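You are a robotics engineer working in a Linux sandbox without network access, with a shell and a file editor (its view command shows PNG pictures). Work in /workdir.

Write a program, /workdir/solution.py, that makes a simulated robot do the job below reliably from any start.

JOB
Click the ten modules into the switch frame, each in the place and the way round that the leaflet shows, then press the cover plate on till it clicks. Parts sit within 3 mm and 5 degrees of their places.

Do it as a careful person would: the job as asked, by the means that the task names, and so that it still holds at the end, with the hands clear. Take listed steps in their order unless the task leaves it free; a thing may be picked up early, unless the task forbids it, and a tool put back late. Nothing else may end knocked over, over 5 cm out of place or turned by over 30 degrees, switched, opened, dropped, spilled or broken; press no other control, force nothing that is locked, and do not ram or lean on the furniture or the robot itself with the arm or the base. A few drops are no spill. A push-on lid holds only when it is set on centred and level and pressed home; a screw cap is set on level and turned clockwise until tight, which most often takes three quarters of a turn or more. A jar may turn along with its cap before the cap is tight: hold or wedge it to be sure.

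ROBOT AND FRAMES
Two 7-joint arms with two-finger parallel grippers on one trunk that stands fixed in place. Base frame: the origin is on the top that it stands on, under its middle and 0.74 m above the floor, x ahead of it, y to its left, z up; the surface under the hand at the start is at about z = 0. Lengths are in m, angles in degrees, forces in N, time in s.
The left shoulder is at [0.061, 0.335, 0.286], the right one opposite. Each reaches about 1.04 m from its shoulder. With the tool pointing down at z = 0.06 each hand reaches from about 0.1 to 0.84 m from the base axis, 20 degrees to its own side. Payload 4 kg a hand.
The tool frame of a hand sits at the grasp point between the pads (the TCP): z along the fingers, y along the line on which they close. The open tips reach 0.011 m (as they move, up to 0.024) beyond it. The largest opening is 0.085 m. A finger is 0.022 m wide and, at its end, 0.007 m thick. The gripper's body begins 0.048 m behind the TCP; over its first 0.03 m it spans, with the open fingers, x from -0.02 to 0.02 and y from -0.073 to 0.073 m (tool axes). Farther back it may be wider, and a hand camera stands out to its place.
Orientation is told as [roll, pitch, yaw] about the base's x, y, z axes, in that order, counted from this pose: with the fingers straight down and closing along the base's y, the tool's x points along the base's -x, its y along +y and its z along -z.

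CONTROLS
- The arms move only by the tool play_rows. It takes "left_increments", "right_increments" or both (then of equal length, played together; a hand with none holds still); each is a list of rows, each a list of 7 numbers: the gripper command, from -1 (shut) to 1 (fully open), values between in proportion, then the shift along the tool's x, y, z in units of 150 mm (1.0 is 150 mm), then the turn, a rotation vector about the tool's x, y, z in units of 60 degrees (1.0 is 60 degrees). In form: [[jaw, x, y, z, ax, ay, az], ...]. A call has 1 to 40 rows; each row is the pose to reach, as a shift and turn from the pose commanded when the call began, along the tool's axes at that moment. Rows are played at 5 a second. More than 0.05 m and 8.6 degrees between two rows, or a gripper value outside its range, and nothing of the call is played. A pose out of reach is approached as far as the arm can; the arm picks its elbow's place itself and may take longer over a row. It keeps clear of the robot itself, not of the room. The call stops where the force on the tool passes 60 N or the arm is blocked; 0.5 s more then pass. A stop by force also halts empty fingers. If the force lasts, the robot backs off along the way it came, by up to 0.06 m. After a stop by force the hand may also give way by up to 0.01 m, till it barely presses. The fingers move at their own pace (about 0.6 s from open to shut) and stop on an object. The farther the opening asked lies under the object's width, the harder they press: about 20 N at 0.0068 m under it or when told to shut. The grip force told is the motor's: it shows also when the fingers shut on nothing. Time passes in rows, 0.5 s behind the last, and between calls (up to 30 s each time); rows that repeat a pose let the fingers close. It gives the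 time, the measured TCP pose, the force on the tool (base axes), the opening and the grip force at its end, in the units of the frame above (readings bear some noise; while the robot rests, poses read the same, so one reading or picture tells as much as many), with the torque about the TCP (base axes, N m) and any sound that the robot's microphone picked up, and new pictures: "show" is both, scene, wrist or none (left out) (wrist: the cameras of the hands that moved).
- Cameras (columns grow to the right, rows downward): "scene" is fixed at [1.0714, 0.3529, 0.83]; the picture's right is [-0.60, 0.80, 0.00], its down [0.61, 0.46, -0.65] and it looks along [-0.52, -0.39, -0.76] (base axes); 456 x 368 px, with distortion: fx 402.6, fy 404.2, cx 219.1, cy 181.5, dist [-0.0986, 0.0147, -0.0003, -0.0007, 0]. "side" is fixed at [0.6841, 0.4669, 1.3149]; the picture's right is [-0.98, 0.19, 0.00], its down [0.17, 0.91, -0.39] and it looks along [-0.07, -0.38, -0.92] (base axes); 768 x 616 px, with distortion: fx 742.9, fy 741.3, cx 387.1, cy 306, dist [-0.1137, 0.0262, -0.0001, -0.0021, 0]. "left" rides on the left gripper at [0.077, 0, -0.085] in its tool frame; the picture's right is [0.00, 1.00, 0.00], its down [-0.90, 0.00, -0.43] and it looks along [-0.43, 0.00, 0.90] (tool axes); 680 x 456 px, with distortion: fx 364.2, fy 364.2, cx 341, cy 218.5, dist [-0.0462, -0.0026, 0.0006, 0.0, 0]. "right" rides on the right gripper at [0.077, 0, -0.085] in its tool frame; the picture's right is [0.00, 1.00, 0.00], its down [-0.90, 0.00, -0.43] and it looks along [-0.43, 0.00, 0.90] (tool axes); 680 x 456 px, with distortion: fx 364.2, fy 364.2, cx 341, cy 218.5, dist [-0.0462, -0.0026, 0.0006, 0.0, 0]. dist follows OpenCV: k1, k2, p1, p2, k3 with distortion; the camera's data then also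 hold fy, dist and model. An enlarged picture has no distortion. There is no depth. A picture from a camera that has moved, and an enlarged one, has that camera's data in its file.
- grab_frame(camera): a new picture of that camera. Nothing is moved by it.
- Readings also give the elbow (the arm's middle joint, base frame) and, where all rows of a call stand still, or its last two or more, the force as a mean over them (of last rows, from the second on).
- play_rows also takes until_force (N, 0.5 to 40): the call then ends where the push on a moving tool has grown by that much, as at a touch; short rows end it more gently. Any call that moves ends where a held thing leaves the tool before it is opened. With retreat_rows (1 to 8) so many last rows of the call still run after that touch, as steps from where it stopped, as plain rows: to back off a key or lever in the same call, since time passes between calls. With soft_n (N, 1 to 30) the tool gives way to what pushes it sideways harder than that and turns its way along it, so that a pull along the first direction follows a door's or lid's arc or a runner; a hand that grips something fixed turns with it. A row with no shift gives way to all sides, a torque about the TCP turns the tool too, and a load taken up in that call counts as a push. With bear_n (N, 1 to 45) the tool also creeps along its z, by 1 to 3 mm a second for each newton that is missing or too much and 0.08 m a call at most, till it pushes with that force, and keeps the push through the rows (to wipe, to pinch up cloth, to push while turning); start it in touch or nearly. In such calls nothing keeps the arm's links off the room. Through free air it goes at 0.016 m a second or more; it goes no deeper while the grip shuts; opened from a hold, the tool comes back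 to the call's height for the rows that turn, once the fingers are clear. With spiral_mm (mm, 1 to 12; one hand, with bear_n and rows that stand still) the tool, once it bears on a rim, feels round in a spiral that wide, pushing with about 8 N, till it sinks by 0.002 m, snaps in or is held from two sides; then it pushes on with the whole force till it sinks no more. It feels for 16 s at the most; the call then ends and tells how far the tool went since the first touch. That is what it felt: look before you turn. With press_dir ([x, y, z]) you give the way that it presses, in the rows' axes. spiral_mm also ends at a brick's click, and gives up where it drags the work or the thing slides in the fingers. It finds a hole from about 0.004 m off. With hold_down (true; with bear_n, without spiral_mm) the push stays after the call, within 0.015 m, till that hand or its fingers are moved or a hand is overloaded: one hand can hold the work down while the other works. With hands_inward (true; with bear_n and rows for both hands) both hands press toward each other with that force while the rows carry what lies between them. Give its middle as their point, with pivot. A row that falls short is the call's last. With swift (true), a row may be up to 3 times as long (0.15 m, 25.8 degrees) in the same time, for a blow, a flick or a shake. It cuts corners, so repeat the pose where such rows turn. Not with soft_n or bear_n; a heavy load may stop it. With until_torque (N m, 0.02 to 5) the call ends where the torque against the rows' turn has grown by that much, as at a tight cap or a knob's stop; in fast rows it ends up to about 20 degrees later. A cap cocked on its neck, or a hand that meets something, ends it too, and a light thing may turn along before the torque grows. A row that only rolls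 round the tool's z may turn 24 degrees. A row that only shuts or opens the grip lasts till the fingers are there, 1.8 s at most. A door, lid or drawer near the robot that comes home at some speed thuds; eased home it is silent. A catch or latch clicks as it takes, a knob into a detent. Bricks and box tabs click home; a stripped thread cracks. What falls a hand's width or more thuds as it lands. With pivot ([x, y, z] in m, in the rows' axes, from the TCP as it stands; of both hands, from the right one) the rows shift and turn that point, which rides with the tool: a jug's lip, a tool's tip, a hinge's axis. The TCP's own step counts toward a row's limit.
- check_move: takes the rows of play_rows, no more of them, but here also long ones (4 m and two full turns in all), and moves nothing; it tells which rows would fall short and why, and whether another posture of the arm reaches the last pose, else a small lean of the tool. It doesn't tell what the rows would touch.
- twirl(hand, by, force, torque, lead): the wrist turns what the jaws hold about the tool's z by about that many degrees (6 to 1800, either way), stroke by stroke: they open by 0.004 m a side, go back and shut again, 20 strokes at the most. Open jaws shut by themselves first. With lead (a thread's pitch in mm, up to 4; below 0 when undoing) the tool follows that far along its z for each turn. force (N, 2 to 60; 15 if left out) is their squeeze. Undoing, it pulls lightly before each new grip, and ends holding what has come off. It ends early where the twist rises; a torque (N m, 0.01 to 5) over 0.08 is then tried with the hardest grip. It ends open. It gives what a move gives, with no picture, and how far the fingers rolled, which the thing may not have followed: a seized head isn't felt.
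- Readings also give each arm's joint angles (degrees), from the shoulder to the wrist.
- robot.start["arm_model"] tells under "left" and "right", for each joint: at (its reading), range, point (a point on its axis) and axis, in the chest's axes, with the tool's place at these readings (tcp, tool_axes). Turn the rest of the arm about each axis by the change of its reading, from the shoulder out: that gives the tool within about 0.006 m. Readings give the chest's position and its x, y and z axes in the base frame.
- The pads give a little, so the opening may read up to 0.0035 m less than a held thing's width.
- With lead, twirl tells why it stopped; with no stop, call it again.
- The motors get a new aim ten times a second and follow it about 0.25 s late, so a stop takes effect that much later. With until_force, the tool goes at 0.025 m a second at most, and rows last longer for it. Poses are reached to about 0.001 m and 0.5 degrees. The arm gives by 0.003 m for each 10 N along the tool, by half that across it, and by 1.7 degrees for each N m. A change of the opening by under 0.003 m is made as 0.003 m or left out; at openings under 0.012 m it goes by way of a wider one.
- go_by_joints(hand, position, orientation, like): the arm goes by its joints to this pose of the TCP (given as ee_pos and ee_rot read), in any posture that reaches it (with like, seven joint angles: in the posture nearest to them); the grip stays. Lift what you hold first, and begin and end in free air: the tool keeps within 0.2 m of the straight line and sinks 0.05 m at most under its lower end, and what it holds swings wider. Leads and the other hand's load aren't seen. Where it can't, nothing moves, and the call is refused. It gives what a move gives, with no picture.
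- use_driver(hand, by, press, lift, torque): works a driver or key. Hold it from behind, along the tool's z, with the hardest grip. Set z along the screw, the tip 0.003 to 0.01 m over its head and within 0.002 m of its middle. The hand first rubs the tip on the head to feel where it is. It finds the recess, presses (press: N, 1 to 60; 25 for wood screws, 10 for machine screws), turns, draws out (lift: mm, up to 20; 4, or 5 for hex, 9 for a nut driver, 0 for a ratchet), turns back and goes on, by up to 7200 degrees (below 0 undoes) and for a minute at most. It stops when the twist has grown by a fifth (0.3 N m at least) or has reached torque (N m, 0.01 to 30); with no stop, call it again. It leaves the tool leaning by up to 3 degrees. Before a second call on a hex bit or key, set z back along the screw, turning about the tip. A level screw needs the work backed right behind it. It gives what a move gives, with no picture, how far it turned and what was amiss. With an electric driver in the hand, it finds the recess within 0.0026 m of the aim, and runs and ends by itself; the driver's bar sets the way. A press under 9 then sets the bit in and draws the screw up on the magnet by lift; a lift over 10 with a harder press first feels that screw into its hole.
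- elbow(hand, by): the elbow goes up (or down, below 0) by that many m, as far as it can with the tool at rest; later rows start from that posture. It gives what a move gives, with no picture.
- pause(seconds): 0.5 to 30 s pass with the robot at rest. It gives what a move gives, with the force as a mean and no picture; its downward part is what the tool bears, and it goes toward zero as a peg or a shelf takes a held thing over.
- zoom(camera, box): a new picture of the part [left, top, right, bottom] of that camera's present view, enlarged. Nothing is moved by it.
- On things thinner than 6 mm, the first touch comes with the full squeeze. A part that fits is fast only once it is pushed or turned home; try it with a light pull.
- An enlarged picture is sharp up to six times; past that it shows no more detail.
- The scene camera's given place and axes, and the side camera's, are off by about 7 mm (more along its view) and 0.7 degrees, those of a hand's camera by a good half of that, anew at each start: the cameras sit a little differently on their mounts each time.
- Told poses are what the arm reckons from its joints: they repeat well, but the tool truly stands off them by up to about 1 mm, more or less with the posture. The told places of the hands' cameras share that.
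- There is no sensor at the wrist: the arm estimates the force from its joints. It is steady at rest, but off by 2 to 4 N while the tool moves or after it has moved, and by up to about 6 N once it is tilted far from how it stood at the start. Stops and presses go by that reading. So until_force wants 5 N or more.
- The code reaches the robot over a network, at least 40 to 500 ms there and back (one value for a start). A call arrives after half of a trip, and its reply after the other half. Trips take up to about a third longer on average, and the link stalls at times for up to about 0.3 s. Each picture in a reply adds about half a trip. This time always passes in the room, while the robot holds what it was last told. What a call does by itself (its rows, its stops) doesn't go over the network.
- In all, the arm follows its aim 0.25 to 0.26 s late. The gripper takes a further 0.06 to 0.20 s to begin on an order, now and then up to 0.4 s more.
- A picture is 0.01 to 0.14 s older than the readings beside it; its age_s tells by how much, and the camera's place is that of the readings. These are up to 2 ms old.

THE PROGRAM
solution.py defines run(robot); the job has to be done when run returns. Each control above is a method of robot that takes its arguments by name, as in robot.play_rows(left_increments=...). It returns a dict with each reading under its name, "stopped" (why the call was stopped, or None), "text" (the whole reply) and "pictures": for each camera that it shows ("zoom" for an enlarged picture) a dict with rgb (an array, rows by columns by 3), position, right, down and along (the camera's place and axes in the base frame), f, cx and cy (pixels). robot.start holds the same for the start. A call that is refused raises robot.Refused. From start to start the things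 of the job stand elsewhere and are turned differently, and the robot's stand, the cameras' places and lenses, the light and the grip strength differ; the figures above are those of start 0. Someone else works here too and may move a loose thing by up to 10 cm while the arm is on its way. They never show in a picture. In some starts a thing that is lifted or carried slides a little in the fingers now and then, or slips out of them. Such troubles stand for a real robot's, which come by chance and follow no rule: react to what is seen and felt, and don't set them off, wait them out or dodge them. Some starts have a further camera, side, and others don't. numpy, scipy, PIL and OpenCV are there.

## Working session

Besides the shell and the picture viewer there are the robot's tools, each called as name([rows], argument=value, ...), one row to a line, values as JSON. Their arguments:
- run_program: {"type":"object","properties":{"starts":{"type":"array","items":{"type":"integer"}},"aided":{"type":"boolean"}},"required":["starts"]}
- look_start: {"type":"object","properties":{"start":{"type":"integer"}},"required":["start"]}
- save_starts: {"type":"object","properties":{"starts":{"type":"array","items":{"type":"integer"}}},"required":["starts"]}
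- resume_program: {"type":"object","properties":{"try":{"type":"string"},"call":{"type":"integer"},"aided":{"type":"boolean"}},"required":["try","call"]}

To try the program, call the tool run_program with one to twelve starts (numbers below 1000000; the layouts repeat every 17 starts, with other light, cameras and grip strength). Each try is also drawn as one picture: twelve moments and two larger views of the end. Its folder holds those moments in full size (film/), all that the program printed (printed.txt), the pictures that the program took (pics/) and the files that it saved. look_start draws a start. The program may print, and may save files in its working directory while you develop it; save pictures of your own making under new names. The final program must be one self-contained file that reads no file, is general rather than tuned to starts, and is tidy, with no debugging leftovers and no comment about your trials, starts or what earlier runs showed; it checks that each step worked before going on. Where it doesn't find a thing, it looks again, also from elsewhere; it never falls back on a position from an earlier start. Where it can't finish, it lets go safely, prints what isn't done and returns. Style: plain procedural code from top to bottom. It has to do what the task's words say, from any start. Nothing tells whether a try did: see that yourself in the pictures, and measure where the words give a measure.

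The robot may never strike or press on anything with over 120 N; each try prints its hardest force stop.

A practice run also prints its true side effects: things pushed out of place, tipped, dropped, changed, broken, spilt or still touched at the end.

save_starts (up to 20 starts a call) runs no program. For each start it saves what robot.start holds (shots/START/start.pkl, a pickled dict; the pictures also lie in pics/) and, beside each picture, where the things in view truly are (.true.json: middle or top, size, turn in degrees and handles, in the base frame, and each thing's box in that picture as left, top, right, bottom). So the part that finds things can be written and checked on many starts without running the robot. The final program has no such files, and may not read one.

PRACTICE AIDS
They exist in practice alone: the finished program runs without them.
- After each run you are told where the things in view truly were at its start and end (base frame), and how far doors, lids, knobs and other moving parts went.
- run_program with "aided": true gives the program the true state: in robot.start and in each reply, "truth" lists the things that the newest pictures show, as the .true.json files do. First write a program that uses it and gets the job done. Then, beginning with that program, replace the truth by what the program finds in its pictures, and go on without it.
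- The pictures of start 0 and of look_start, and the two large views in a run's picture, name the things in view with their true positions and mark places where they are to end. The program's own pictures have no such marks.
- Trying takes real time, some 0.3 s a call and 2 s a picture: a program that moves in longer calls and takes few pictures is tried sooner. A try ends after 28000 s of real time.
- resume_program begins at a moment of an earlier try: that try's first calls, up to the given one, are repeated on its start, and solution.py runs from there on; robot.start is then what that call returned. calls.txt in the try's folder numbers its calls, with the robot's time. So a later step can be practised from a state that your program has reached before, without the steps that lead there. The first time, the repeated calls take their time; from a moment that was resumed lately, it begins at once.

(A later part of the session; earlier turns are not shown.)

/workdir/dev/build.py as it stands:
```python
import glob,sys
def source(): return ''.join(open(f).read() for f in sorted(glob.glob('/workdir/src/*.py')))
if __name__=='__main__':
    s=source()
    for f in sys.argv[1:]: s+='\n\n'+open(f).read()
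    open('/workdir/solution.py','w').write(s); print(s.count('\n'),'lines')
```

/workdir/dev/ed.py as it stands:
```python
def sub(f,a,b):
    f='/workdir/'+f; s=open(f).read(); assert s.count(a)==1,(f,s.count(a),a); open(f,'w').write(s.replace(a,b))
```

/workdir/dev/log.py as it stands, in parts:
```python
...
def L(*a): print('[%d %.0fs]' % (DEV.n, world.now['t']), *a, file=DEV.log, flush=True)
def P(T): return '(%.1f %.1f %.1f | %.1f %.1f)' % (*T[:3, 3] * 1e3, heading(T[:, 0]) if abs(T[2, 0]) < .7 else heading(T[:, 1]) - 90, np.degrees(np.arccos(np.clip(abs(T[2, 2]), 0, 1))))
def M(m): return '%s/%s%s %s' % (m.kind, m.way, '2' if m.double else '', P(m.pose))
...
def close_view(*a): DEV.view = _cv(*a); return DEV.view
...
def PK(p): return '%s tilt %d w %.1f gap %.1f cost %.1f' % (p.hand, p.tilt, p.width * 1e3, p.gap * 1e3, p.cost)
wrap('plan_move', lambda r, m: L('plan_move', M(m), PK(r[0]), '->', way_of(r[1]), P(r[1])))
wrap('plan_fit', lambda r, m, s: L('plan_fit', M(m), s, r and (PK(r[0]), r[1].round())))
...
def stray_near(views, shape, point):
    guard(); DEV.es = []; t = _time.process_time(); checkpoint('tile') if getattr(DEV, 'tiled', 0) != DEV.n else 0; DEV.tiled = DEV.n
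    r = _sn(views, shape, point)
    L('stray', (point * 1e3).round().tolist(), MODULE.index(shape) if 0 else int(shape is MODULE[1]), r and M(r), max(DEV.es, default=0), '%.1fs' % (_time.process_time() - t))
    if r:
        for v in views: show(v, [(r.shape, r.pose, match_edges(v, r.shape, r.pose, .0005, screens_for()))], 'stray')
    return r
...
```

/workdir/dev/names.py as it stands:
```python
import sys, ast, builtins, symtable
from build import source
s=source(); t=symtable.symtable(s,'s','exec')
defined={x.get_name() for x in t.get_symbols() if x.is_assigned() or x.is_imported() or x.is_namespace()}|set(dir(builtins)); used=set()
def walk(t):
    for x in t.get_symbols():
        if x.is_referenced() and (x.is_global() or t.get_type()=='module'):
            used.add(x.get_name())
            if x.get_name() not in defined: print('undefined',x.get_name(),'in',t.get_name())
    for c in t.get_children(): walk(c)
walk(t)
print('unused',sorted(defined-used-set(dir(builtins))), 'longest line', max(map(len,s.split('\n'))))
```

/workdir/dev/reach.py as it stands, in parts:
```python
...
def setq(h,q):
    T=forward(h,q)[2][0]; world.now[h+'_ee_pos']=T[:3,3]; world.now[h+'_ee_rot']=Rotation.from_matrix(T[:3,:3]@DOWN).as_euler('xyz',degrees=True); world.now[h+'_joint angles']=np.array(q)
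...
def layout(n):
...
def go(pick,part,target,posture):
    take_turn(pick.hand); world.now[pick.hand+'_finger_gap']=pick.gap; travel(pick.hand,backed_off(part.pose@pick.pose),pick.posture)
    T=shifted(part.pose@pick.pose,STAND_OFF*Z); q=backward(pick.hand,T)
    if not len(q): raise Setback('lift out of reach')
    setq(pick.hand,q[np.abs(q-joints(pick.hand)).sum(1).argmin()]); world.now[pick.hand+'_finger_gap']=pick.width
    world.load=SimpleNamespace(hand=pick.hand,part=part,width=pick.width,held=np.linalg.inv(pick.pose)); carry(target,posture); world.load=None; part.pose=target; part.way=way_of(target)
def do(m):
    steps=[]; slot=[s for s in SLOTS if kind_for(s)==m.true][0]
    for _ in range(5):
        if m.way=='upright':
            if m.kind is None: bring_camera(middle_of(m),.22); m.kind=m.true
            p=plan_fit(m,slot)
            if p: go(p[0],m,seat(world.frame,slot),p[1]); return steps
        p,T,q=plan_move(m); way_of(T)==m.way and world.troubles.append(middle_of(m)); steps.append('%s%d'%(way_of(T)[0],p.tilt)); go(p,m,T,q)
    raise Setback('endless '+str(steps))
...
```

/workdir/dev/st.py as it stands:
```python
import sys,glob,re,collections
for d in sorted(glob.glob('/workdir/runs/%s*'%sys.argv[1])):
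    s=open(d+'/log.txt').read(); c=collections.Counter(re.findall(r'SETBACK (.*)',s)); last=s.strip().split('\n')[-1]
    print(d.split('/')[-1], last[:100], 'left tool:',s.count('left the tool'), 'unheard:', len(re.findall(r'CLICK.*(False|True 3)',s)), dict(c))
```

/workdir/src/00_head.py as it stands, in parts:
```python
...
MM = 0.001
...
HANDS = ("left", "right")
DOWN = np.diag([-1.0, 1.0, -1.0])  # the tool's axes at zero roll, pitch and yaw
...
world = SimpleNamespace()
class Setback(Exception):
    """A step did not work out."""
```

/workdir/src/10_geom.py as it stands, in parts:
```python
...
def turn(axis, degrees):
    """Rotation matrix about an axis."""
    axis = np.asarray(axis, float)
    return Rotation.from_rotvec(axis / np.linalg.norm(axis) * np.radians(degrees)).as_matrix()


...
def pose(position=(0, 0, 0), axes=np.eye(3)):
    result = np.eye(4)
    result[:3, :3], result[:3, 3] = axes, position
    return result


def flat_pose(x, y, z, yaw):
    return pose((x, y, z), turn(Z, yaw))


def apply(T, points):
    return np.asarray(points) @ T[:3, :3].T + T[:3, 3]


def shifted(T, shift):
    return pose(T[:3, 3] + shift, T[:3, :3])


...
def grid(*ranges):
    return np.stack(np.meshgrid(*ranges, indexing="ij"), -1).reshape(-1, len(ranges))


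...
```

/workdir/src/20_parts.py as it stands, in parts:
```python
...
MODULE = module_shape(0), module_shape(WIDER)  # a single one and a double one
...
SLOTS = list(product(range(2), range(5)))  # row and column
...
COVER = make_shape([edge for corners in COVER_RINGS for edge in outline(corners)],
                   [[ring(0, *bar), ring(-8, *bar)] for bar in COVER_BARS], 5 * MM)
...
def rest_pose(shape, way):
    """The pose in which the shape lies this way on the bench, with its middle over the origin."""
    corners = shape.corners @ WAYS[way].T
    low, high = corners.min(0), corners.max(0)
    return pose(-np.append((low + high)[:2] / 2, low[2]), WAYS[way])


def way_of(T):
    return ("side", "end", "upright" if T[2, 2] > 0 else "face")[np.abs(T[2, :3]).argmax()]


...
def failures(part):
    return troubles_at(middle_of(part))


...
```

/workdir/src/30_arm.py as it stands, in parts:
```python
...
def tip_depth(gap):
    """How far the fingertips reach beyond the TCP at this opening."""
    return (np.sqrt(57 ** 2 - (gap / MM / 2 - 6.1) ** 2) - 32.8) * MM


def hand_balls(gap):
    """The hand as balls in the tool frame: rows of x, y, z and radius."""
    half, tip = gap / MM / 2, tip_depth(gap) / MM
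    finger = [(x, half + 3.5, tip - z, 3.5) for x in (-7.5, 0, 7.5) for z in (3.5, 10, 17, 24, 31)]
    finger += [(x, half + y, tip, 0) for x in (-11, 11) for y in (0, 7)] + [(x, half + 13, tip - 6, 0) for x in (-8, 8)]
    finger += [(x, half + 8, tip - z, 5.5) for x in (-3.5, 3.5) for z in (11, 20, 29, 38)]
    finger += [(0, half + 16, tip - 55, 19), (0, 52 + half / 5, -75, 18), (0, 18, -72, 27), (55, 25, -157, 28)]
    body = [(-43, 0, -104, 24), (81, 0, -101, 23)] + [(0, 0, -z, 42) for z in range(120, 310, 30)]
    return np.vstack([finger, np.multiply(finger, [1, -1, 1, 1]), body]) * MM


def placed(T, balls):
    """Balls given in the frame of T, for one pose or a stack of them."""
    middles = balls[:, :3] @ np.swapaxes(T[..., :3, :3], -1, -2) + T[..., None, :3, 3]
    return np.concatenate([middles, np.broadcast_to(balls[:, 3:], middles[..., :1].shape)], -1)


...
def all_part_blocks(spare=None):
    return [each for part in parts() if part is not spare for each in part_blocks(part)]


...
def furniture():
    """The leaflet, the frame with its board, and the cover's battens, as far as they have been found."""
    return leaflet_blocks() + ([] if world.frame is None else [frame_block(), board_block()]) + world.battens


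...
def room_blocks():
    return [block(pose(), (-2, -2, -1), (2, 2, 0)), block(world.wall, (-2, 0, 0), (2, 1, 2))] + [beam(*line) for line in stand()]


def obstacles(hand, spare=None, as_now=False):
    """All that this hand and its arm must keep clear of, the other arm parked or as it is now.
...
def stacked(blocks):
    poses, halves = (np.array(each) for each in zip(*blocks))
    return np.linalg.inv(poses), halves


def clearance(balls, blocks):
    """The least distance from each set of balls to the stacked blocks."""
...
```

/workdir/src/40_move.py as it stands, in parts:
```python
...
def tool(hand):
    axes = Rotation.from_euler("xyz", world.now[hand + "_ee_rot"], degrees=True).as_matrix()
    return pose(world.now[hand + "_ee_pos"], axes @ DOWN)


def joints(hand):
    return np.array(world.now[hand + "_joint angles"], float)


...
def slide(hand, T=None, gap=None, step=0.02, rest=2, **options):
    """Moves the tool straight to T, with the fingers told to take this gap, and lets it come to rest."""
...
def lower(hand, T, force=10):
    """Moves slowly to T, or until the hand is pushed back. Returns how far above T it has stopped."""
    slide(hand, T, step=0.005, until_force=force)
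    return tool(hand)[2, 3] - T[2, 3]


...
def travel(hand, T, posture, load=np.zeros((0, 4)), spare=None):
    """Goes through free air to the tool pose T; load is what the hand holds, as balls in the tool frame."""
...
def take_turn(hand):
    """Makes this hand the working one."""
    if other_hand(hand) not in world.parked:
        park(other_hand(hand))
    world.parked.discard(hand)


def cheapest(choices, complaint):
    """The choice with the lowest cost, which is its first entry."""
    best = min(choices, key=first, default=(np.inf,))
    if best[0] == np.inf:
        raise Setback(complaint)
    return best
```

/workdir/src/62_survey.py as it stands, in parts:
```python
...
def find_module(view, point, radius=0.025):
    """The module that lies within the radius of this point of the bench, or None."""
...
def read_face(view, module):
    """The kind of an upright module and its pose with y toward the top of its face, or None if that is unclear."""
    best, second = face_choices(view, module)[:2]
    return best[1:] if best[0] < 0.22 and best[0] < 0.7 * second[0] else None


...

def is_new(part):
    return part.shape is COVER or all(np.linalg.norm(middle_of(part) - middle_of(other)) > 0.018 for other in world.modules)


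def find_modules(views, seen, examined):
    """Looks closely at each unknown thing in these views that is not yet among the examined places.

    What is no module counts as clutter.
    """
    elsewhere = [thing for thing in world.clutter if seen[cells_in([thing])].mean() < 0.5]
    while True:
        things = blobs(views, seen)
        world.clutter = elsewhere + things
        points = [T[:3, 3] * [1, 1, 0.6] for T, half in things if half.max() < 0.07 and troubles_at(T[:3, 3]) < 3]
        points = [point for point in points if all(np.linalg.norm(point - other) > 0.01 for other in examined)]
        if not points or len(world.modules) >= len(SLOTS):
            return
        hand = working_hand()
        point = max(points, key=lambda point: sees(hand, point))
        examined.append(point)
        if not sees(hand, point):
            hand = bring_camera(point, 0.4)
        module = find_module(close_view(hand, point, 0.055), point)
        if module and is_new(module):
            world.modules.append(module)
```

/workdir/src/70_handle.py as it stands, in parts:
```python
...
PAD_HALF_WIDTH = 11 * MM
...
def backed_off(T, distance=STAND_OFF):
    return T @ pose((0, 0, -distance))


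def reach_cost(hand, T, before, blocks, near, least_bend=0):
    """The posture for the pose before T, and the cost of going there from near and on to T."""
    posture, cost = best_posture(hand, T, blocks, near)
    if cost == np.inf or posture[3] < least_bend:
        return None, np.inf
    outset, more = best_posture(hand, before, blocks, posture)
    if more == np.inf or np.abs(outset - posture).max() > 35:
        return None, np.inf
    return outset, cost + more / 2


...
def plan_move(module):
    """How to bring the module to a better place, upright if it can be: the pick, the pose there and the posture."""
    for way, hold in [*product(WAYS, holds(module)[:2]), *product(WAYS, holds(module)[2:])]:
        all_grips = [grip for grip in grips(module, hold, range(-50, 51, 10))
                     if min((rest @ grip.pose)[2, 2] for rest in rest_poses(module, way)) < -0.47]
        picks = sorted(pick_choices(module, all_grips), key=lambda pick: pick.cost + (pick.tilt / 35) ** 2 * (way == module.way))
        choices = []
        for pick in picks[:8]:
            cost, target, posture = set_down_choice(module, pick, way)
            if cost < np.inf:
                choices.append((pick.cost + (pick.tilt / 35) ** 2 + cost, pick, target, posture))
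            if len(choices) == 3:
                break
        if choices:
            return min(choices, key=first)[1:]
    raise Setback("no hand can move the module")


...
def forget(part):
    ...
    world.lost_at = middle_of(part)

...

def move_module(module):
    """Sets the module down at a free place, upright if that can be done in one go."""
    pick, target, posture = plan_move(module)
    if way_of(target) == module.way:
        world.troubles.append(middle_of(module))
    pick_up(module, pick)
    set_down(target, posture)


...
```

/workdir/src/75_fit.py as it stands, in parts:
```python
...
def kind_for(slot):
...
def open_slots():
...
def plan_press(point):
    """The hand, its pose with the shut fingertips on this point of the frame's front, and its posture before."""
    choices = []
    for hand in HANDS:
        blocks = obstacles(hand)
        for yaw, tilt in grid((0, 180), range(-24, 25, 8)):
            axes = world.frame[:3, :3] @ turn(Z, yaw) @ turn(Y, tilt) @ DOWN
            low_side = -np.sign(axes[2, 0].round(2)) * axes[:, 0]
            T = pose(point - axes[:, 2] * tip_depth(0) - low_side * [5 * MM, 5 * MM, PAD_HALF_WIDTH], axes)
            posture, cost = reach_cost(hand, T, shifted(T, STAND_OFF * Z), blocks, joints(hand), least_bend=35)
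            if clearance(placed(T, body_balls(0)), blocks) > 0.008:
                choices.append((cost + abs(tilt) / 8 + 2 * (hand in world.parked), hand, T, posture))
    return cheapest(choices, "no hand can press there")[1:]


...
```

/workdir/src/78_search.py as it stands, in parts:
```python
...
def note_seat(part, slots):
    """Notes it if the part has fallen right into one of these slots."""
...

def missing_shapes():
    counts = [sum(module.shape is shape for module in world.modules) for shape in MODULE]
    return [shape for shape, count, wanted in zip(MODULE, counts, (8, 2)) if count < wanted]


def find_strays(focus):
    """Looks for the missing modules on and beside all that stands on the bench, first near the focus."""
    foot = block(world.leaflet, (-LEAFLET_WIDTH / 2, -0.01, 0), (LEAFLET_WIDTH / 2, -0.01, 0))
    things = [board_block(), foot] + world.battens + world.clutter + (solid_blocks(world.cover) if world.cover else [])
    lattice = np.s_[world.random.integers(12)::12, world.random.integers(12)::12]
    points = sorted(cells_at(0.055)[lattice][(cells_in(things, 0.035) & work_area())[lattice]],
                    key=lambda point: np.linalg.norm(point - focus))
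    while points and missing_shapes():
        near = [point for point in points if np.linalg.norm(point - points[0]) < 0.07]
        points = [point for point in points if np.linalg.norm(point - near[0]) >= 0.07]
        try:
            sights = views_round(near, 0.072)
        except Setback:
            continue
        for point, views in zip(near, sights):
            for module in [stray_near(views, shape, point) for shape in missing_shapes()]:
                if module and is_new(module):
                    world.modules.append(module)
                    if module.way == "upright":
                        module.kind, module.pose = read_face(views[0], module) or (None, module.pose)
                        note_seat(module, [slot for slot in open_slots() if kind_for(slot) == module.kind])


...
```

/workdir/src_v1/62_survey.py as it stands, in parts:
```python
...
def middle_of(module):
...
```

View /tmp/m.png

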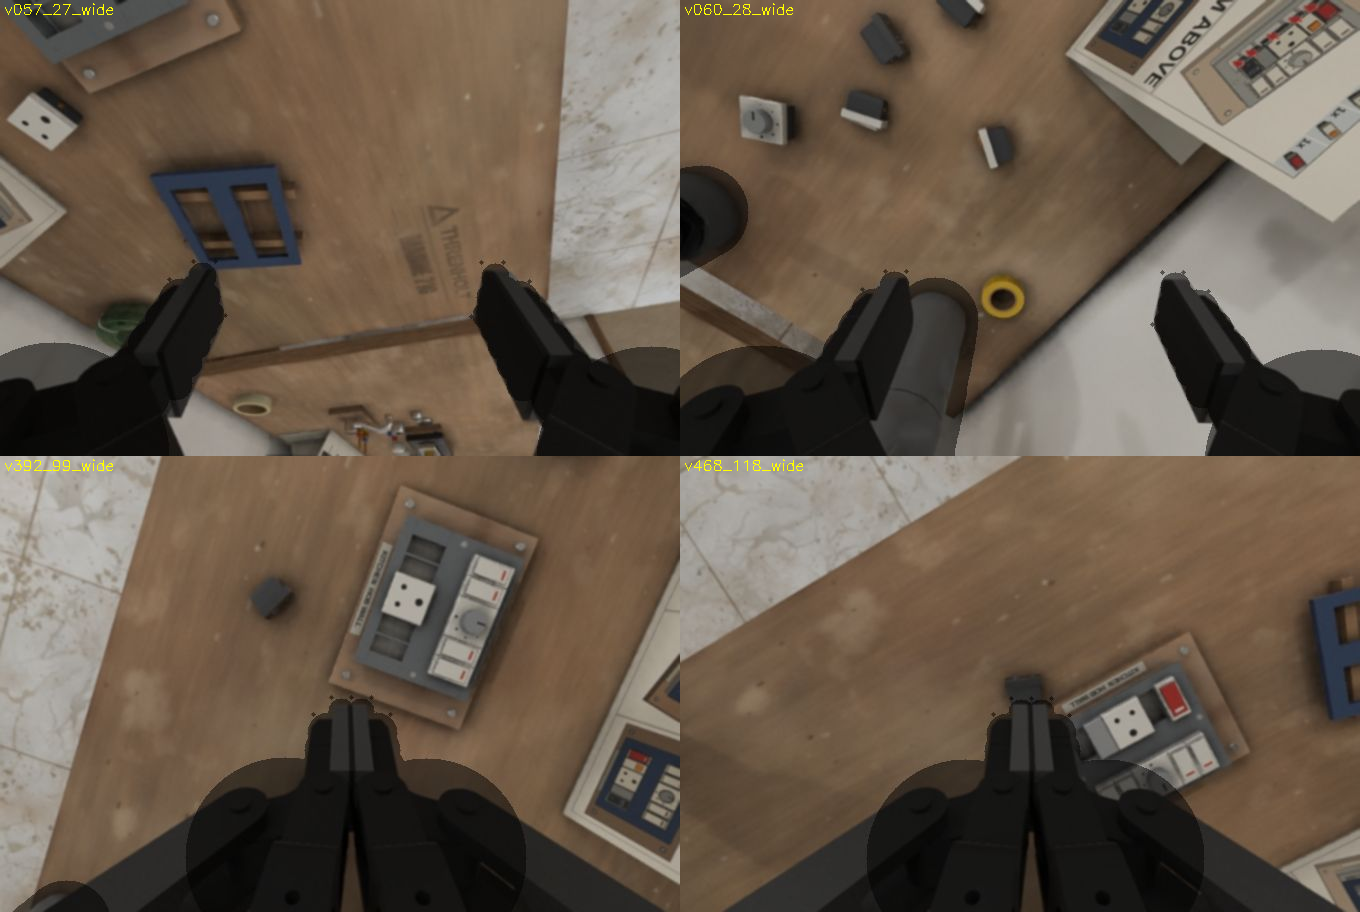

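```bash
cd /workdir && python3 - <<'EOF'
import sys; sys.path.insert(0,'/workdir/dev')
from ed import sub
sub('src/30_arm.py','''    finger += [(0, half + 16, tip - 55, 19), (0, 52 + half / 5, -75, 18), (0, 18, -72, 27), (55, 25, -157, 28)]
    body = ''','''    finger += [(0, half + 16, tip - 55, 19), (0, 34 + 0.6 * half, tip / 2 - 65, 18), (0, 52 + half / 5, -75, 18)]
    finger += [(0, 18, -72, 27), (55, 25, -157, 28)]
    body = ''')
f='src/62_survey.py'
sub(f,'''def is_new(part):
    return part.shape is COVER or all(np.linalg.norm(middle_of(part) - middle_of(other)) > 0.018 for other in world.modules)
''','''def missing_shapes():
    counts = [sum(module.shape is shape for module in world.modules) for shape in MODULE]
    return [shape for shape, count, wanted in zip(MODULE, counts, (8, 2)) if count < wanted]


def note_module(module):
    """Keeps a module that has been found, in place of a loose one that was thought to lie there."""
    same = [other for other in world.modules if np.linalg.norm(middle_of(module) - middle_of(other)) < 0.018]
    if not any(other.slot for other in same):
        world.modules = [other for other in world.modules if all(other is not each for each in same)] + [module]
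''')
sub(f,"if not points or len(world.modules) >= len(SLOTS):","if not points or not missing_shapes():")
sub(f,'''        if module and is_new(module):
            world.modules.append(module)
''','''        if module and np.linalg.norm(middle_of(module) - point) > 0.018:
            module = find_module(close_view(hand, middle_of(module), 0.055), middle_of(module))
        if module:
            note_module(module)
''')
f='src/78_search.py'
sub(f,'''def missing_shapes():
    counts = [sum(module.shape is shape for module in world.modules) for shape in MODULE]
    return [shape for shape, count, wanted in zip(MODULE, counts, (8, 2)) if count < wanted]


''','')
sub(f,'''            for module in [stray_near(views, shape, point) for shape in missing_shapes()]:
                if module and is_new(module):
                    world.modules.append(module)
                    if module.way == "upright":
                        module.kind, module.pose = read_face(views[0], module) or (None, module.pose)
                        note_seat(module, [slot for slot in open_slots() if kind_for(slot) == module.kind])
''','''            for module in filter(None, (stray_near(views, shape, point) for shape in missing_shapes())):
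                note_module(module)
                if module.way == "upright":
                    module.kind, module.pose = read_face(views[0], module) or (None, module.pose)
                    note_seat(module, [slot for slot in open_slots() if kind_for(slot) == module.kind])
''')
f='src/70_handle.py'
sub(f,'''    """How to bring the module to a better place, upright if it can be: the pick, the pose there and the posture."""''',
'''    """How to bring the module to a better place, upright if it can be: the pick, the pose there and the posture, or None."""''')
sub(f,'''    raise Setback("no hand can move the module")
''','''    return None
''')
sub(f,'''def move_module(module):
    """Sets the module down at a free place, upright if that can be done in one go."""
    pick, target, posture = plan_move(module)
''','''def tips_on(point, axes):
    """The tool pose with these axes that sets the lowest edge of the shut fingertips on the point."""
    low_side = -np.sign(axes[2, 0].round(2)) * axes[:, 0]
    return pose(point - axes[:, 2] * tip_depth(0) - low_side * [5 * MM, 5 * MM, PAD_HALF_WIDTH], axes)


def plan_drag(module):
    """How to draw the module toward more room: the hand, its pose on the module, its posture before, and the shift."""
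    points = apply(module.pose, module.shape.corners)
    top = np.append(middle_of(module)[:2], points[:, 2].max())
    things = stacked(furniture() + room_blocks()[1:] + all_part_blocks(module) + world.clutter)
    balls = np.c_[points, np.zeros(len(points))]
    choices = []
    for direction in range(0, 360, 30):
        for length in range(10, 70, 10):
            shift = turn(Z, direction) @ X * length * MM
            if clearance(placed(pose(shift), balls), things) < min(clearance(balls, things), 0) - 2 * MM:
                break
            room = clearance(np.append(top + shift + 0.015 * Z, 0)[None], things)
            choices.append((world.random.uniform(0, 0.01 * failures(module)) - room - length * MM / 5, shift))
    shift = cheapest(choices, "the module is wedged in")[1]
    choices = []
    for hand in HANDS:
        blocks = obstacles(hand, module)
        for yaw, tilt in grid(range(0, 360, 20), range(-45, 46, 15)):
            T = tips_on(top, turn(Z, yaw) @ turn(Y, tilt) @ DOWN)
            if clearance(placed(np.array([T, shifted(T, shift), backed_off(T)]), hand_balls(0)), blocks).min() > 2 * MM:
                posture, cost = reach_cost(hand, T, backed_off(T), blocks, joints(hand))
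                choices.append((cost + abs(tilt) / 15, hand, T, posture))
    return *cheapest(choices, "no hand can get at the module")[1:], shift


def drag(module):
    """Sets the shut fingertips on a module that no grip can take, and draws it toward more room."""
    hand, T, posture, shift = plan_drag(module)
    take_turn(hand)
    slide(hand, gap=0, rest=0)
    travel(hand, backed_off(T), posture)
    forget(module)
    slide(hand, backed_off(T, 0.02), rest=1)
    if lower(hand, backed_off(T, -4 * MM), force=6) < 0.01:
        slide(hand, shifted(tool(hand), shift), step=0.003, bear_n=7, press_dir=(-tool(hand)[2, :3]).tolist())
    slide(hand, backed_off(tool(hand)), step=0.012, rest=1)


def move_module(module):
    """Sets the module down at a free place, upright if that can be done in one go."""
    plan = plan_move(module)
    if plan is None:
        world.troubles.append(middle_of(module))
        return drag(module)
    pick, target, posture = plan
''')
sub('src/75_fit.py','''            axes = world.frame[:3, :3] @ turn(Z, yaw) @ turn(Y, tilt) @ DOWN
            low_side = -np.sign(axes[2, 0].round(2)) * axes[:, 0]
            T = pose(point - axes[:, 2] * tip_depth(0) - low_side * [5 * MM, 5 * MM, PAD_HALF_WIDTH], axes)
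''','''            T = tips_on(point, world.frame[:3, :3] @ turn(Z, yaw) @ turn(Y, tilt) @ DOWN)
''')
sub('dev/log.py',"L('plan_move', M(m), PK(r[0]), '->', way_of(r[1]), P(r[1])))","L('plan_move', M(m), r and (PK(r[0]), '->', way_of(r[1]), P(r[1]))))\nwrap('plan_drag', lambda r, m: L('DRAG', M(m), r[0], P(r[1]), r[3].round(3)))")
sub('dev/reach.py',"        p,T,q=plan_move(m);","""        pl=plan_move(m)
        if pl is None:
            world.troubles.append(middle_of(m)); h,T,q,sh=plan_drag(m); take_turn(h); world.now[h+'_finger_gap']=0; travel(h,backed_off(T),q); m.pose=shifted(m.pose,sh); steps.append('DRAG%s'%(sh[:2]*1e3).round()); continue
        p,T,q=pl;""")
EOF
python3 dev/names.py; cat > /tmp/d.py <<'EOF'
import sys; sys.path.insert(0,'/workdir/dev')
from reach import *
import rp
n=int(sys.argv[1]); layout(n); m=world.modules[4]; rs=np.random.default_rng(n); world.modules=world.modules[:7]
for t in range(16):
    kind=t%4
    for _ in range(300):
        way=rs.choice(['upright','side','side','end','face']); z=0
        if kind==0: c=apply(world.leaflet,[rs.uniform(-.2,.2),-rs.uniform(.012,.035),0])
        elif kind==1: c=apply(world.frame,[rs.uniform(-.12,.12),rs.choice([-1,1])*rs.uniform(.085,.11),0])
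        elif kind==2: c=apply(world.frame,[rs.choice([-1,1])*rs.uniform(.095,.115),rs.uniform(-.07,.07),0]); z=.012
        else: c=apply(world.cover.pose,np.append(rs.uniform(-1,1,2)*[.12,.1],0))
        T=flat_pose(*c[:2],z,rs.uniform(0,360))@rest_pose(m.shape,way); pts=apply(T,np.vstack([m.shape.corners,m.shape.points]))
        if -.0001<clearance(np.c_[pts,0*pts[:,0]],stacked(furniture()+all_part_blocks(m))) <.006: break
    m.pose,m.way=T,way; world.troubles=[]
    lf=rp.lies_flat
    try: r=do(m)
    except Setback as e: r='FAIL %s'%e; world.load=None; [setq(h,world.parking[h]) for h in HANDS]
    print(n,['leaflet','board','on board','cover'][kind],way,c[:2].round(3),r,flush=True)
EOF
export OMP_NUM_THREADS=1; (timeout 550 python3 /tmp/d.py 3 > /tmp/r1 2>&1 & timeout 550 python3 /tmp/d.py 13 > /tmp/r2 2>&1; wait); cat /tmp/r1 /tmp/r2
```

```text
unused ['run'] longest line 136
3 leaflet face [ 0.734 -0.223] ['e50', 'u-40']
3 board face [0.668 0.125] ['e-40', 'u-30']
3 on board end [ 0.728 -0.004] ['DRAG[43. 25.]', 'u-30']
3 cover side [ 0.819 -0.185] ['DRAG[-43. -25.]', 's10', 'u-30']
3 leaflet side [ 0.743 -0.229] ['s0', 'u-30']
3 board upright [ 0.561 -0.083] []
3 on board end [0.725 0.044] ['e20', 'u-40']
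3 cover end [ 0.783 -0.02 ] ['e30', 'u-30']
3 leaflet upright [ 0.667 -0.237] []
3 board end [ 0.666 -0.082] ['u-20']
3 on board side [0.725 0.07 ] ['s10', 'u-40']
3 cover face [0.97 0.02] FAIL no hand can get at the module
3 leaflet side [ 0.589 -0.233] ['u40']
3 board upright [ 0.622 -0.082] []
3 on board end [0.726 0.06 ] ['e10', 'u-40']
3 cover side [1.001 0.013] FAIL no hand can get at the module
13 leaflet end [ 0.574 -0.242] ['u30']
13 board side [ 0.51  -0.082] ['s0', 'u40']
13 on board side [0.526 0.031] ['s0', 'u-30']
13 cover end [ 0.573 -0.158] ['u-20']
13 leaflet end [ 0.516 -0.237] ['s-30', 'u-30']
13 board end [0.344 0.129] ['s-30', 'u-30']
13 on board end [0.535 0.075] ['e30', 'u-30']
13 cover face [ 0.74  -0.153] ['f30', 'e-50', 'u-40']
13 leaflet face [ 0.349 -0.23 ] ['e-40', 'u-40']
13 board face [0.479 0.126] ['e-40', 'u-40']
13 on board end [ 0.524 -0.029] ['u50']
13 cover side [ 0.757 -0.03 ] ['s20', 'u-30']
13 leaflet side [ 0.311 -0.228] ['s50', 'u-40']
13 board end [ 0.532 -0.081] ['e0', 'u-30']
13 on board end [0.31  0.003] ['e-30', 'u-30']
13 cover side [ 0.757 -0.066] ['s20', 'u-30']
```

```bash
cd /workdir && python3 - <<'EOF'
import sys; sys.path.insert(0,'/workdir/dev')
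from ed import sub
f='src/70_handle.py'
sub(f,'''            room = clearance(np.append(top + shift + 0.015 * Z, 0)[None], things)
            choices.append((world.random.uniform(0, 0.01 * failures(module)) - room - length * MM / 5, shift))
''','''            room = min(clearance(np.append(top + shift + 0.015 * Z, 0)[None], things), 0.06) + length * MM / 5
            reach = min(np.linalg.norm((top + shift - arm.shoulder)[:2]) for arm in world.arms.values())
            choices.append((max(reach, 0.8) - room + world.random.uniform(0, 0.01 * failures(module)), shift))
''')
sub(f,"grid(range(0, 360, 20), range(-45, 46, 15))","grid(range(0, 360, 20), range(-60, 61, 15))")
EOF
python3 dev/names.py; python3 dev/build.py dev/log.py
```

```text
unused ['run'] longest line 136
2130 lines
```

run_program(starts=[29,31,20,21,22,23,24,25])

```text
start 29: the program ran to its end; ended at 1038 s after 546 calls; force stops 0; side effects: none; picture: runs/018_start29/film.png
truly, at the start (base frame, m): light switch middle [0.251, -0.103, 0.011], turned 22.0 degrees; light switch middle [0.408, -0.119, 0.011], turned 179.0 degrees; fan regulator middle [0.173, -0.025, 0.022], turned -61.0 degrees; light switch middle [0.454, 0.197, 0.011], turned -77.0 degrees; light switch middle [0.399, -0.016, 0.011], turned 102.0 degrees; power switch middle [0.645, -0.143, 0.011], turned -63.0 degrees; indicator module middle [0.315, -0.24, 0.011], turned -33.0 degrees; socket module middle [0.746, -0.126, 0.016], turned 14.0 degrees; blank module middle [0.333, 0.121, 0.01], turned 3.0 degrees; charger module middle [0.325, -0.079, 0.01], turned 162.0 degrees; cover plate middle [0.945, -0.022, 0.022], turned 166.0 degrees; leaflet middle [0.652, -0.332, 0.133], turned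 -180.0 degrees
truly, at the end (base frame, m): light switch middle [0.564, -0.014, 0.044], turned -180.0 degrees; light switch middle [0.676, -0.014, 0.044], turned -180.0 degrees; fan regulator middle [0.62, -0.014, 0.048], turned -180.0 degrees; light switch middle [0.586, -0.014, 0.044], turned -180.0 degrees; light switch middle [0.654, -0.014, 0.044], turned -180.0 degrees; power switch middle [0.676, 0.058, 0.044], turned -180.0 degrees; indicator module middle [0.654, 0.058, 0.043], turned -180.0 degrees; socket module middle [0.62, 0.058, 0.042], turned -180.0 degrees; blank module middle [0.586, 0.058, 0.042], turned -180.0 degrees; charger module middle [0.564, 0.058, 0.042], turned -180.0 degrees; cover plate middle [0.62, 0.022, 0.052], turned 180.0 degrees; insulating tape roll middle [0.16, -0.378, 0.009], turned -180.0 degrees

start 31: the program ran to its end; ended at 1143 s after 430 calls; force stops 0; side effects: none; picture: runs/018_start31/film.png
truly, at the start (base frame, m): light switch middle [0.357, -0.14, 0.011], turned -8.0 degrees; light switch middle [0.245, -0.045, 0.011], turned -92.0 degrees; fan regulator middle [0.338, -0.226, 0.022], turned 72.0 degrees; light switch middle [0.631, -0.191, 0.011], turned 118.0 degrees; light switch middle [0.376, 0.019, 0.011], turned -136.0 degrees; power switch middle [0.665, -0.086, 0.011], turned 176.0 degrees; indicator module middle [0.477, -0.03, 0.011], turned -14.0 degrees; socket module middle [0.932, 0.082, 0.016], turned 155.0 degrees; blank module middle [0.532, -0.121, 0.01], turned 45.0 degrees; charger module middle [0.442, 0.249, 0.01], turned -26.0 degrees; cover plate middle [0.908, -0.128, 0.022], turned 176.0 degrees; leaflet middle [0.62, -0.346, 0.133], turned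 -180.0 degrees; insulating tape roll middle [0.16, -0.378, 0.009], turned -180.0 degrees
truly, at the end (base frame, m): light switch middle [0.586, -0.014, 0.044], turned -180.0 degrees; light switch middle [0.245, -0.045, 0.011], turned -92.0 degrees; fan regulator middle [0.62, -0.014, 0.048], turned -180.0 degrees; light switch middle [0.654, -0.014, 0.044], turned -180.0 degrees; light switch middle [0.676, -0.014, 0.044], turned -180.0 degrees; power switch middle [0.444, -0.16, 0.018], turned 88.0 degrees; indicator module middle [0.505, 0.184, 0.017], turned 60.0 degrees; socket module middle [0.932, 0.082, 0.016], turned 155.0 degrees; blank module middle [0.39, 0.124, 0.016], turned -60.0 degrees; charger module middle [0.601, 0.192, 0.016], turned -120.0 degrees; cover plate middle [0.908, -0.128, 0.022], turned 176.0 degrees; insulating tape roll middle [0.16, -0.378, 0.009], turned -180.0 degrees
CRASH RuntimeError('dev guard')

start 20: the program ran to its end; ended at 1008 s after 573 calls; force stops 0; side effects: none; picture: runs/018_start20/film.png
truly, at the start (base frame, m): light switch middle [0.345, -0.229, 0.011], turned 88.0 degrees; light switch middle [0.33, 0.159, 0.011], turned -122.0 degrees; fan regulator middle [0.32, -0.131, 0.022], turned 82.0 degrees; light switch middle [0.707, -0.143, 0.011], turned -17.0 degrees; light switch middle [0.638, -0.153, 0.011], turned -149.0 degrees; power switch middle [0.146, 0.044, 0.011], turned -119.0 degrees; indicator module middle [0.403, 0.164, 0.011], turned -160.0 degrees; socket module middle [0.75, 0.136, 0.016], turned 46.0 degrees; blank module middle [0.42, -0.013, 0.01], turned 77.0 degrees; charger module middle [0.486, 0.214, 0.01], turned -125.0 degrees; cover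 plate middle [0.894, -0.085, 0.022], turned -175.0 degrees; leaflet middle [0.631, -0.352, 0.133], turned -179.0 degrees; insulating tape roll middle [0.16, -0.378, 0.009], turned -180.0 degrees
truly, at the end (base frame, m): light switch middle [0.564, -0.014, 0.044], turned -180.0 degrees; light switch middle [0.676, -0.014, 0.044], turned -180.0 degrees; fan regulator middle [0.62, -0.014, 0.048], turned -180.0 degrees; light switch middle [0.654, -0.014, 0.044], turned -180.0 degrees; light switch middle [0.586, -0.014, 0.044], turned 180.0 degrees; power switch middle [0.676, 0.058, 0.044], turned -180.0 degrees; indicator module middle [0.654, 0.058, 0.043], turned -180.0 degrees; socket module middle [0.62, 0.058, 0.042], turned -180.0 degrees; blank module middle [0.586, 0.058, 0.042], turned -180.0 degrees; charger module middle [0.564, 0.058, 0.042], turned -180.0 degrees; cover plate middle [0.62, 0.022, 0.052], turned -180.0 degrees; insulating tape roll middle [0.16, -0.378, 0.009], turned -180.0 degrees

start 21: the program ran to its end; ended at 1683 s after 855 calls; force stops 0; side effects: none; picture: runs/018_start21/film.png
truly, at the start (base frame, m): light switch middle [0.779, -0.132, 0.011], turned 28.0 degrees; light switch middle [0.4, -0.333, 0.011], turned 44.0 degrees; fan regulator middle [0.188, -0.092, 0.022], turned 127.0 degrees; light switch middle [0.219, 0.003, 0.011], turned -88.0 degrees; light switch middle [0.429, -0.072, 0.011], turned 72.0 degrees; power switch middle [0.285, 0.082, 0.011], turned 5.0 degrees; indicator module middle [0.34, -0.14, 0.011], turned -48.0 degrees; socket module middle [0.758, 0.196, 0.016], turned 132.0 degrees; blank module middle [0.503, -0.183, 0.01], turned 15.0 degrees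; charger module middle [0.455, 0.155, 0.01], turned 19.0 degrees; cover plate middle [0.93, 0.014, 0.022], turned 173.0 degrees; leaflet middle [0.659, -0.346, 0.133], turned -180.0 degrees; insulating tape roll middle [0.16, -0.378, 0.009], turned -180.0 degrees
truly, at the end (base frame, m): light switch middle [0.654, -0.014, 0.044], turned -180.0 degrees; light switch middle [0.564, -0.014, 0.044], turned -180.0 degrees; fan regulator middle [0.62, -0.014, 0.048], turned -180.0 degrees; light switch middle [0.586, -0.014, 0.044], turned -180.0 degrees; light switch middle [0.676, -0.014, 0.044], turned -180.0 degrees; power switch middle [0.676, 0.058, 0.044], turned -180.0 degrees; indicator module middle [0.654, 0.058, 0.043], turned -180.0 degrees; socket module middle [0.62, 0.058, 0.042], turned -180.0 degrees; blank module middle [0.586, 0.058, 0.042], turned 0.0 degrees; charger module middle [0.564, 0.058, 0.042], turned -180.0 degrees; cover plate middle [0.62, 0.022, 0.052], turned -180.0 degrees; insulating tape roll middle [0.16, -0.378, 0.009], turned -180.0 degrees

start 22: the program ran to its end; ended at 1097 s after 617 calls; force stops 0; side effects: none; picture: runs/018_start22/film.png
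truly, at the start (base frame, m): light switch middle [0.647, -0.2, 0.011], turned 83.0 degrees; light switch middle [0.575, 0.202, 0.011], turned -109.0 degrees; fan regulator middle [0.242, -0.028, 0.022], turned 24.0 degrees; light switch middle [0.226, -0.207, 0.011], turned 150.0 degrees; light switch middle [0.472, -0.206, 0.011], turned -60.0 degrees; power switch middle [0.612, -0.135, 0.011], turned 99.0 degrees; indicator module middle [0.309, -0.239, 0.011], turned -22.0 degrees; socket module middle [0.788, 0.103, 0.016], turned 41.0 degrees; blank module middle [0.472, 0.008, 0.01], turned -100.0 degrees; charger module middle [0.349, 0.037, 0.01], turned 80.0 degrees; cover plate middle [0.85, -0.107, 0.022], turned 146.0 degrees; leaflet middle [0.593, -0.348, 0.133], turned -179.0 degrees; insulating tape roll middle [0.16, -0.378, 0.009], turned -180.0 degrees
truly, at the end (base frame, m): light switch middle [0.586, -0.014, 0.044], turned -180.0 degrees; light switch middle [0.676, -0.014, 0.044], turned 180.0 degrees; fan regulator middle [0.62, -0.014, 0.048], turned 180.0 degrees; light switch middle [0.564, -0.014, 0.044], turned 180.0 degrees; light switch middle [0.654, -0.014, 0.044], turned 180.0 degrees; power switch middle [0.676, 0.058, 0.044], turned -180.0 degrees; indicator module middle [0.654, 0.058, 0.043], turned -180.0 degrees; socket module middle [0.62, 0.058, 0.042], turned -180.0 degrees; blank module middle [0.586, 0.058, 0.042], turned 180.0 degrees; charger module middle [0.564, 0.058, 0.042], turned 180.0 degrees; cover plate middle [0.62, 0.022, 0.052], turned 180.0 degrees; insulating tape roll middle [0.16, -0.378, 0.009], turned -180.0 degrees; leaflet middle [0.593, -0.348, 0.133], turned -179.0 degrees

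start 23: the program ran to its end; ended at 1222 s after 582 calls; force stops 0; side effects: none; picture: runs/018_start23/film.png
truly, at the start (base frame, m): light switch middle [0.334, -0.274, 0.011], turned -79.0 degrees; light switch middle [0.307, -0.166, 0.011], turned -104.0 degrees; fan regulator middle [0.491, -0.095, 0.022], turned 4.0 degrees; light switch middle [0.399, -0.124, 0.011], turned -18.0 degrees; light switch middle [0.5, 0.194, 0.011], turned 143.0 degrees; power switch middle [0.225, 0.127, 0.011], turned 11.0 degrees; indicator module middle [0.485, -0.166, 0.011], turned 52.0 degrees; socket module middle [0.708, -0.117, 0.016], turned 64.0 degrees; blank module middle [0.572, 0.135, 0.01], turned -118.0 degrees; charger module middle [0.29, 0.083, 0.01], turned -37.0 degrees; cover plate middle [0.863, -0.092, 0.022], turned -171.0 degrees; leaflet middle [0.62, -0.347, 0.133], turned -180.0 degrees; insulating tape roll middle [0.16, -0.378, 0.009], turned -180.0 degrees
truly, at the end (base frame, m): light switch middle [0.564, -0.014, 0.044], turned 180.0 degrees; light switch middle [0.586, -0.014, 0.044], turned -180.0 degrees; fan regulator middle [0.62, -0.014, 0.048], turned 180.0 degrees; light switch middle [0.654, -0.014, 0.044], turned 180.0 degrees; light switch middle [0.676, -0.014, 0.044], turned -180.0 degrees; power switch middle [0.676, 0.058, 0.044], turned -180.0 degrees; indicator module middle [0.654, 0.058, 0.043], turned -180.0 degrees; socket module middle [0.62, 0.058, 0.042], turned -180.0 degrees; blank module middle [0.586, 0.058, 0.042], turned 180.0 degrees; charger module middle [0.564, 0.058, 0.042], turned 180.0 degrees; cover plate middle [0.62, 0.022, 0.052], turned 180.0 degrees; insulating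 tape roll middle [0.16, -0.378, 0.009], turned -180.0 degrees

start 24: the program ran to its end; ended at 1092 s after 619 calls; force stops 0; side effects: none; picture: runs/018_start24/film.png
truly, at the start (base frame, m): light switch middle [0.707, -0.158, 0.011], turned 82.0 degrees; light switch middle [0.239, 0.095, 0.011], turned -61.0 degrees; fan regulator middle [0.469, 0.036, 0.022], turned 52.0 degrees; light switch middle [0.627, -0.176, 0.011], turned 37.0 degrees; light switch middle [0.303, 0.024, 0.011], turned -97.0 degrees; power switch middle [0.386, -0.103, 0.011], turned -97.0 degrees; indicator module middle [0.46, -0.148, 0.011], turned -109.0 degrees; socket module middle [0.762, 0.109, 0.016], turned -65.0 degrees; blank module middle [0.561, -0.093, 0.01], turned -116.0 degrees; charger module middle [0.47, -0.055, 0.01], turned 54.0 degrees; cover plate middle [0.891, -0.095, 0.022], turned 168.0 degrees; leaflet middle [0.579, -0.341, 0.133], turned 179.0 degrees; insulating tape roll middle [0.16, -0.378, 0.009], turned -180.0 degrees
truly, at the end (base frame, m): light switch middle [0.654, -0.014, 0.044], turned 180.0 degrees; light switch middle [0.586, -0.014, 0.044], turned -180.0 degrees; fan regulator middle [0.62, -0.014, 0.048], turned -180.0 degrees; light switch middle [0.564, -0.014, 0.044], turned -180.0 degrees; light switch middle [0.676, -0.014, 0.044], turned -180.0 degrees; power switch middle [0.676, 0.058, 0.044], turned -180.0 degrees; indicator module middle [0.654, 0.058, 0.043], turned -180.0 degrees; socket module middle [0.62, 0.058, 0.042], turned -180.0 degrees; blank module middle [0.586, 0.058, 0.042], turned -180.0 degrees; charger module middle [0.564, 0.058, 0.042], turned -180.0 degrees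; cover plate middle [0.62, 0.022, 0.052], turned 180.0 degrees; insulating tape roll middle [0.16, -0.378, 0.009], turned -180.0 degrees; leaflet middle [0.579, -0.341, 0.133], turned 179.0 degrees

start 25: the program ran to its end; ended at 1084 s after 594 calls; force stops 0; side effects: none; picture: runs/018_start25/film.png
truly, at the start (base frame, m): light switch middle [0.447, 0.227, 0.011], turned 90.0 degrees; light switch middle [0.245, -0.078, 0.011], turned 159.0 degrees; fan regulator middle [0.455, -0.02, 0.022], turned -98.0 degrees; light switch middle [0.579, -0.087, 0.011], turned -88.0 degrees; light switch middle [0.686, -0.119, 0.011], turned 179.0 degrees; power switch middle [0.34, -0.121, 0.011], turned -55.0 degrees; indicator module middle [0.496, -0.136, 0.011], turned -162.0 degrees; socket module middle [0.816, 0.058, 0.016], turned 124.0 degrees; blank module middle [0.588, -0.19, 0.01], turned 51.0 degrees; charger module middle [0.289, 0.075, 0.01], turned 81.0 degrees; cover plate middle [0.919, -0.118, 0.022], turned 149.0 degrees; leaflet middle [0.615, -0.347, 0.133], turned -179.0 degrees; insulating tape roll middle [0.16, -0.378, 0.009], turned -180.0 degrees
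truly, at the end (base frame, m): light switch middle [0.564, -0.014, 0.044], turned 180.0 degrees; light switch middle [0.586, -0.014, 0.044], turned 180.0 degrees; fan regulator middle [0.62, -0.014, 0.048], turned 180.0 degrees; light switch middle [0.654, -0.014, 0.044], turned 180.0 degrees; light switch middle [0.676, -0.014, 0.044], turned -180.0 degrees; power switch middle [0.676, 0.058, 0.044], turned 180.0 degrees; indicator module middle [0.654, 0.058, 0.043], turned -180.0 degrees; socket module middle [0.62, 0.058, 0.042], turned 180.0 degrees; blank module middle [0.586, 0.058, 0.042], turned -180.0 degrees; charger module middle [0.564, 0.058, 0.042], turned 180.0 degrees; cover plate middle [0.62, 0.022, 0.052], turned 180.0 degrees; insulating tape roll middle [0.16, -0.378, 0.009], turned -180.0 degrees
```

```bash
cd /workdir; python3 dev/st.py 018; grep -n -E "SETBACK|DRAG|PARTS" runs/018_start31/log.txt | cut -c1-120 | head -14; n=$(grep -n "SETBACK" runs/018_start31/log.txt | sed -n 8p | cut -d: -f1); sed -n "$((n-8)),$((n+3))p" runs/018_start31/log.txt | cut -c1-200; grep -n blank runs/018_start21/log.txt | cut -c1-140
```

```text
018_start20 [573 1008s] END 0 wall 881 cpu 81 left tool: 0 unheard: 0 {}
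018_start21 [855 1683s] END 0 wall 1469 cpu 184 left tool: 1 unheard: 0 {'the part is not between the fingers': 1, 'the arm was stopped on its way': 1, 'the module has slid in the fingers': 2, 'a part is not where it was': 2}
018_start22 [617 1097s] END 0 wall 967 cpu 111 left tool: 0 unheard: 0 {'the module has slid in the fingers': 1}
018_start23 [582 1222s] END 0 wall 1043 cpu 92 left tool: 0 unheard: 0 {'a part is not where it was': 1}
018_start24 [619 1092s] END 0 wall 966 cpu 98 left tool: 0 unheard: 0 {'the module has slid in the fingers': 1, 'a part is not where it was': 1}
018_start25 [593 1083s] END 0 wall 1000 cpu 101 left tool: 0 unheard: 0 {'a part is not where it was': 1}
018_start29 [546 1038s] END 0 wall 918 cpu 76 left tool: 0 unheard: 0 {}
018_start31 [430 1143s] END 7 wall 1153 cpu 407 left tool: 0 unheard: 0 {'no free way for the arm': 39, 'the frame was not seen well enough': 1, 'the part is not between the fingers': 1}
15:[14 47s] plan_way SETBACK no free way for the arm
16:[14 47s] plan_way SETBACK no free way for the arm
17:[14 47s] plan_way SETBACK no free way for the arm
18:[14 47s] plan_way SETBACK no free way for the arm
19:[14 47s] plan_way SETBACK no free way for the arm
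20:[14 47s] calibrate SETBACK the frame was not seen well enough
21:[14 47s] plan_way SETBACK no free way for the arm
75:[66 209s] PARTS 10 True []
146:[129 327s] plan_way SETBACK no free way for the arm
156:[136 348s] next_step SETBACK the part is not between the fingers
162:[141 357s] PARTS 10 True []
316:[282 621s] plan_way SETBACK no free way for the arm
320:[283 630s] plan_way SETBACK no free way for the arm
376:[336 738s] plan_way SETBACK no free way for the arm
[123 316s] held: slip [-0.9  0.3  1.3] [0.  1.8 0.1] True like 0.79 sup 1.00 gap 0.0443 1
[124 318s]  slide {'rest': 1} [-0.9 -0.3 -0.9] z 87.8 F [-0.2, 0.1, 1.8] gap 0.0443
[125 320s]  slide {'step': 0.005, 'until_force': 8} [ 0.7 -0.3  0.3] z 43.0 F [0.5, 1.9, 1.1] gap 0.0443
[126 322s]  slide {'gap': 0.0593, 'rest': 0} False z 43.0 F [0.3, 1.8, 1.3] gap 0.0595
[127 324s]  slide {'step': 0.012, 'rest': 1} [-0.6  0.   0.2] z 87.3 F [0.4, 0.8, -1.1] gap 0.0595
[128 324s] again power switch/upright (443.8 -157.7 0.7 | 88.6 0.0) judged [(1.0, 0.8), (0.45, 0.66)]
[128 324s] plan_move None/side (492.6 -33.0 9.0 | -13.7 84.6) ('right tilt -40 w 44.6 gap 59.6 cost 3.6', '->', 'upright', '(384.0 128.0 0.0 | -30.0 0.0)')
[129 327s]  slide {'gap': 0.0596, 'rest': 0} False z 87.2 F [0.6, 0.7, -1.1] gap 0.0595
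[129 327s] plan_way SETBACK no free way for the arm
[129 327s] recovered None
[129 327s] plan_move None/side (542.3 -108.7 9.0 | 45.5 84.6) ('right tilt -30 w 44.6 gap 59.6 cost 5.5', '->', 'upright', '(540.0 -140.0 0.0 | 120.0 0.0)')
[130 337s]  slide {'gap': 0.0596, 'rest': 0} False z 87.2 F [0.5, 0.8, -0.9] gap 0.0595
146:[141 333s] again blank/upright (421.2 31.4 0.7 | 150.1 0.0) judged [(1.0, 0.8), (1.0, 0.8)]
430:[408 815s] plan_fit blank/upright (421.2 31.4 0.7 | 150.1 0.0) (1, 3) ('left tilt 0 w 44.6 gap 59.6 cost 0.8', array([ 31.,  47.,   7., 
433:[411 819s] again blank/upright (420.8 31.4 1.2 | 150.1 0.0) judged [(1.0, 0.8), (1.0, 0.8)]
712:[744 1477s] again blank/upright (540.9 189.2 0.8 | 60.0 0.0) judged [(1.0, 0.8), (1.0, 0.8)]
713:[744 1477s] plan_fit blank/upright (540.9 189.2 0.8 | 60.0 0.0) (1, 3) ('left tilt 0 w 44.6 gap 59.6 cost 0.9', array([ 31.,  47.,   7.,
717:[748 1482s] again blank/upright (540.8 188.8 1.2 | 60.1 0.0) judged [(0.97, 0.8), (0.97, 0.8)]
734:[765 1510s] seat blank True [0.2 0.2 2.5] 0.5 sup 0.98 of 45 blank
738:[768 1512s] seat blank True [0.2 0.3 2.5] 0.4 sup 0.98 of 45 blank
746:[774 1525s] CLICK blank (1, 3) True 1
```

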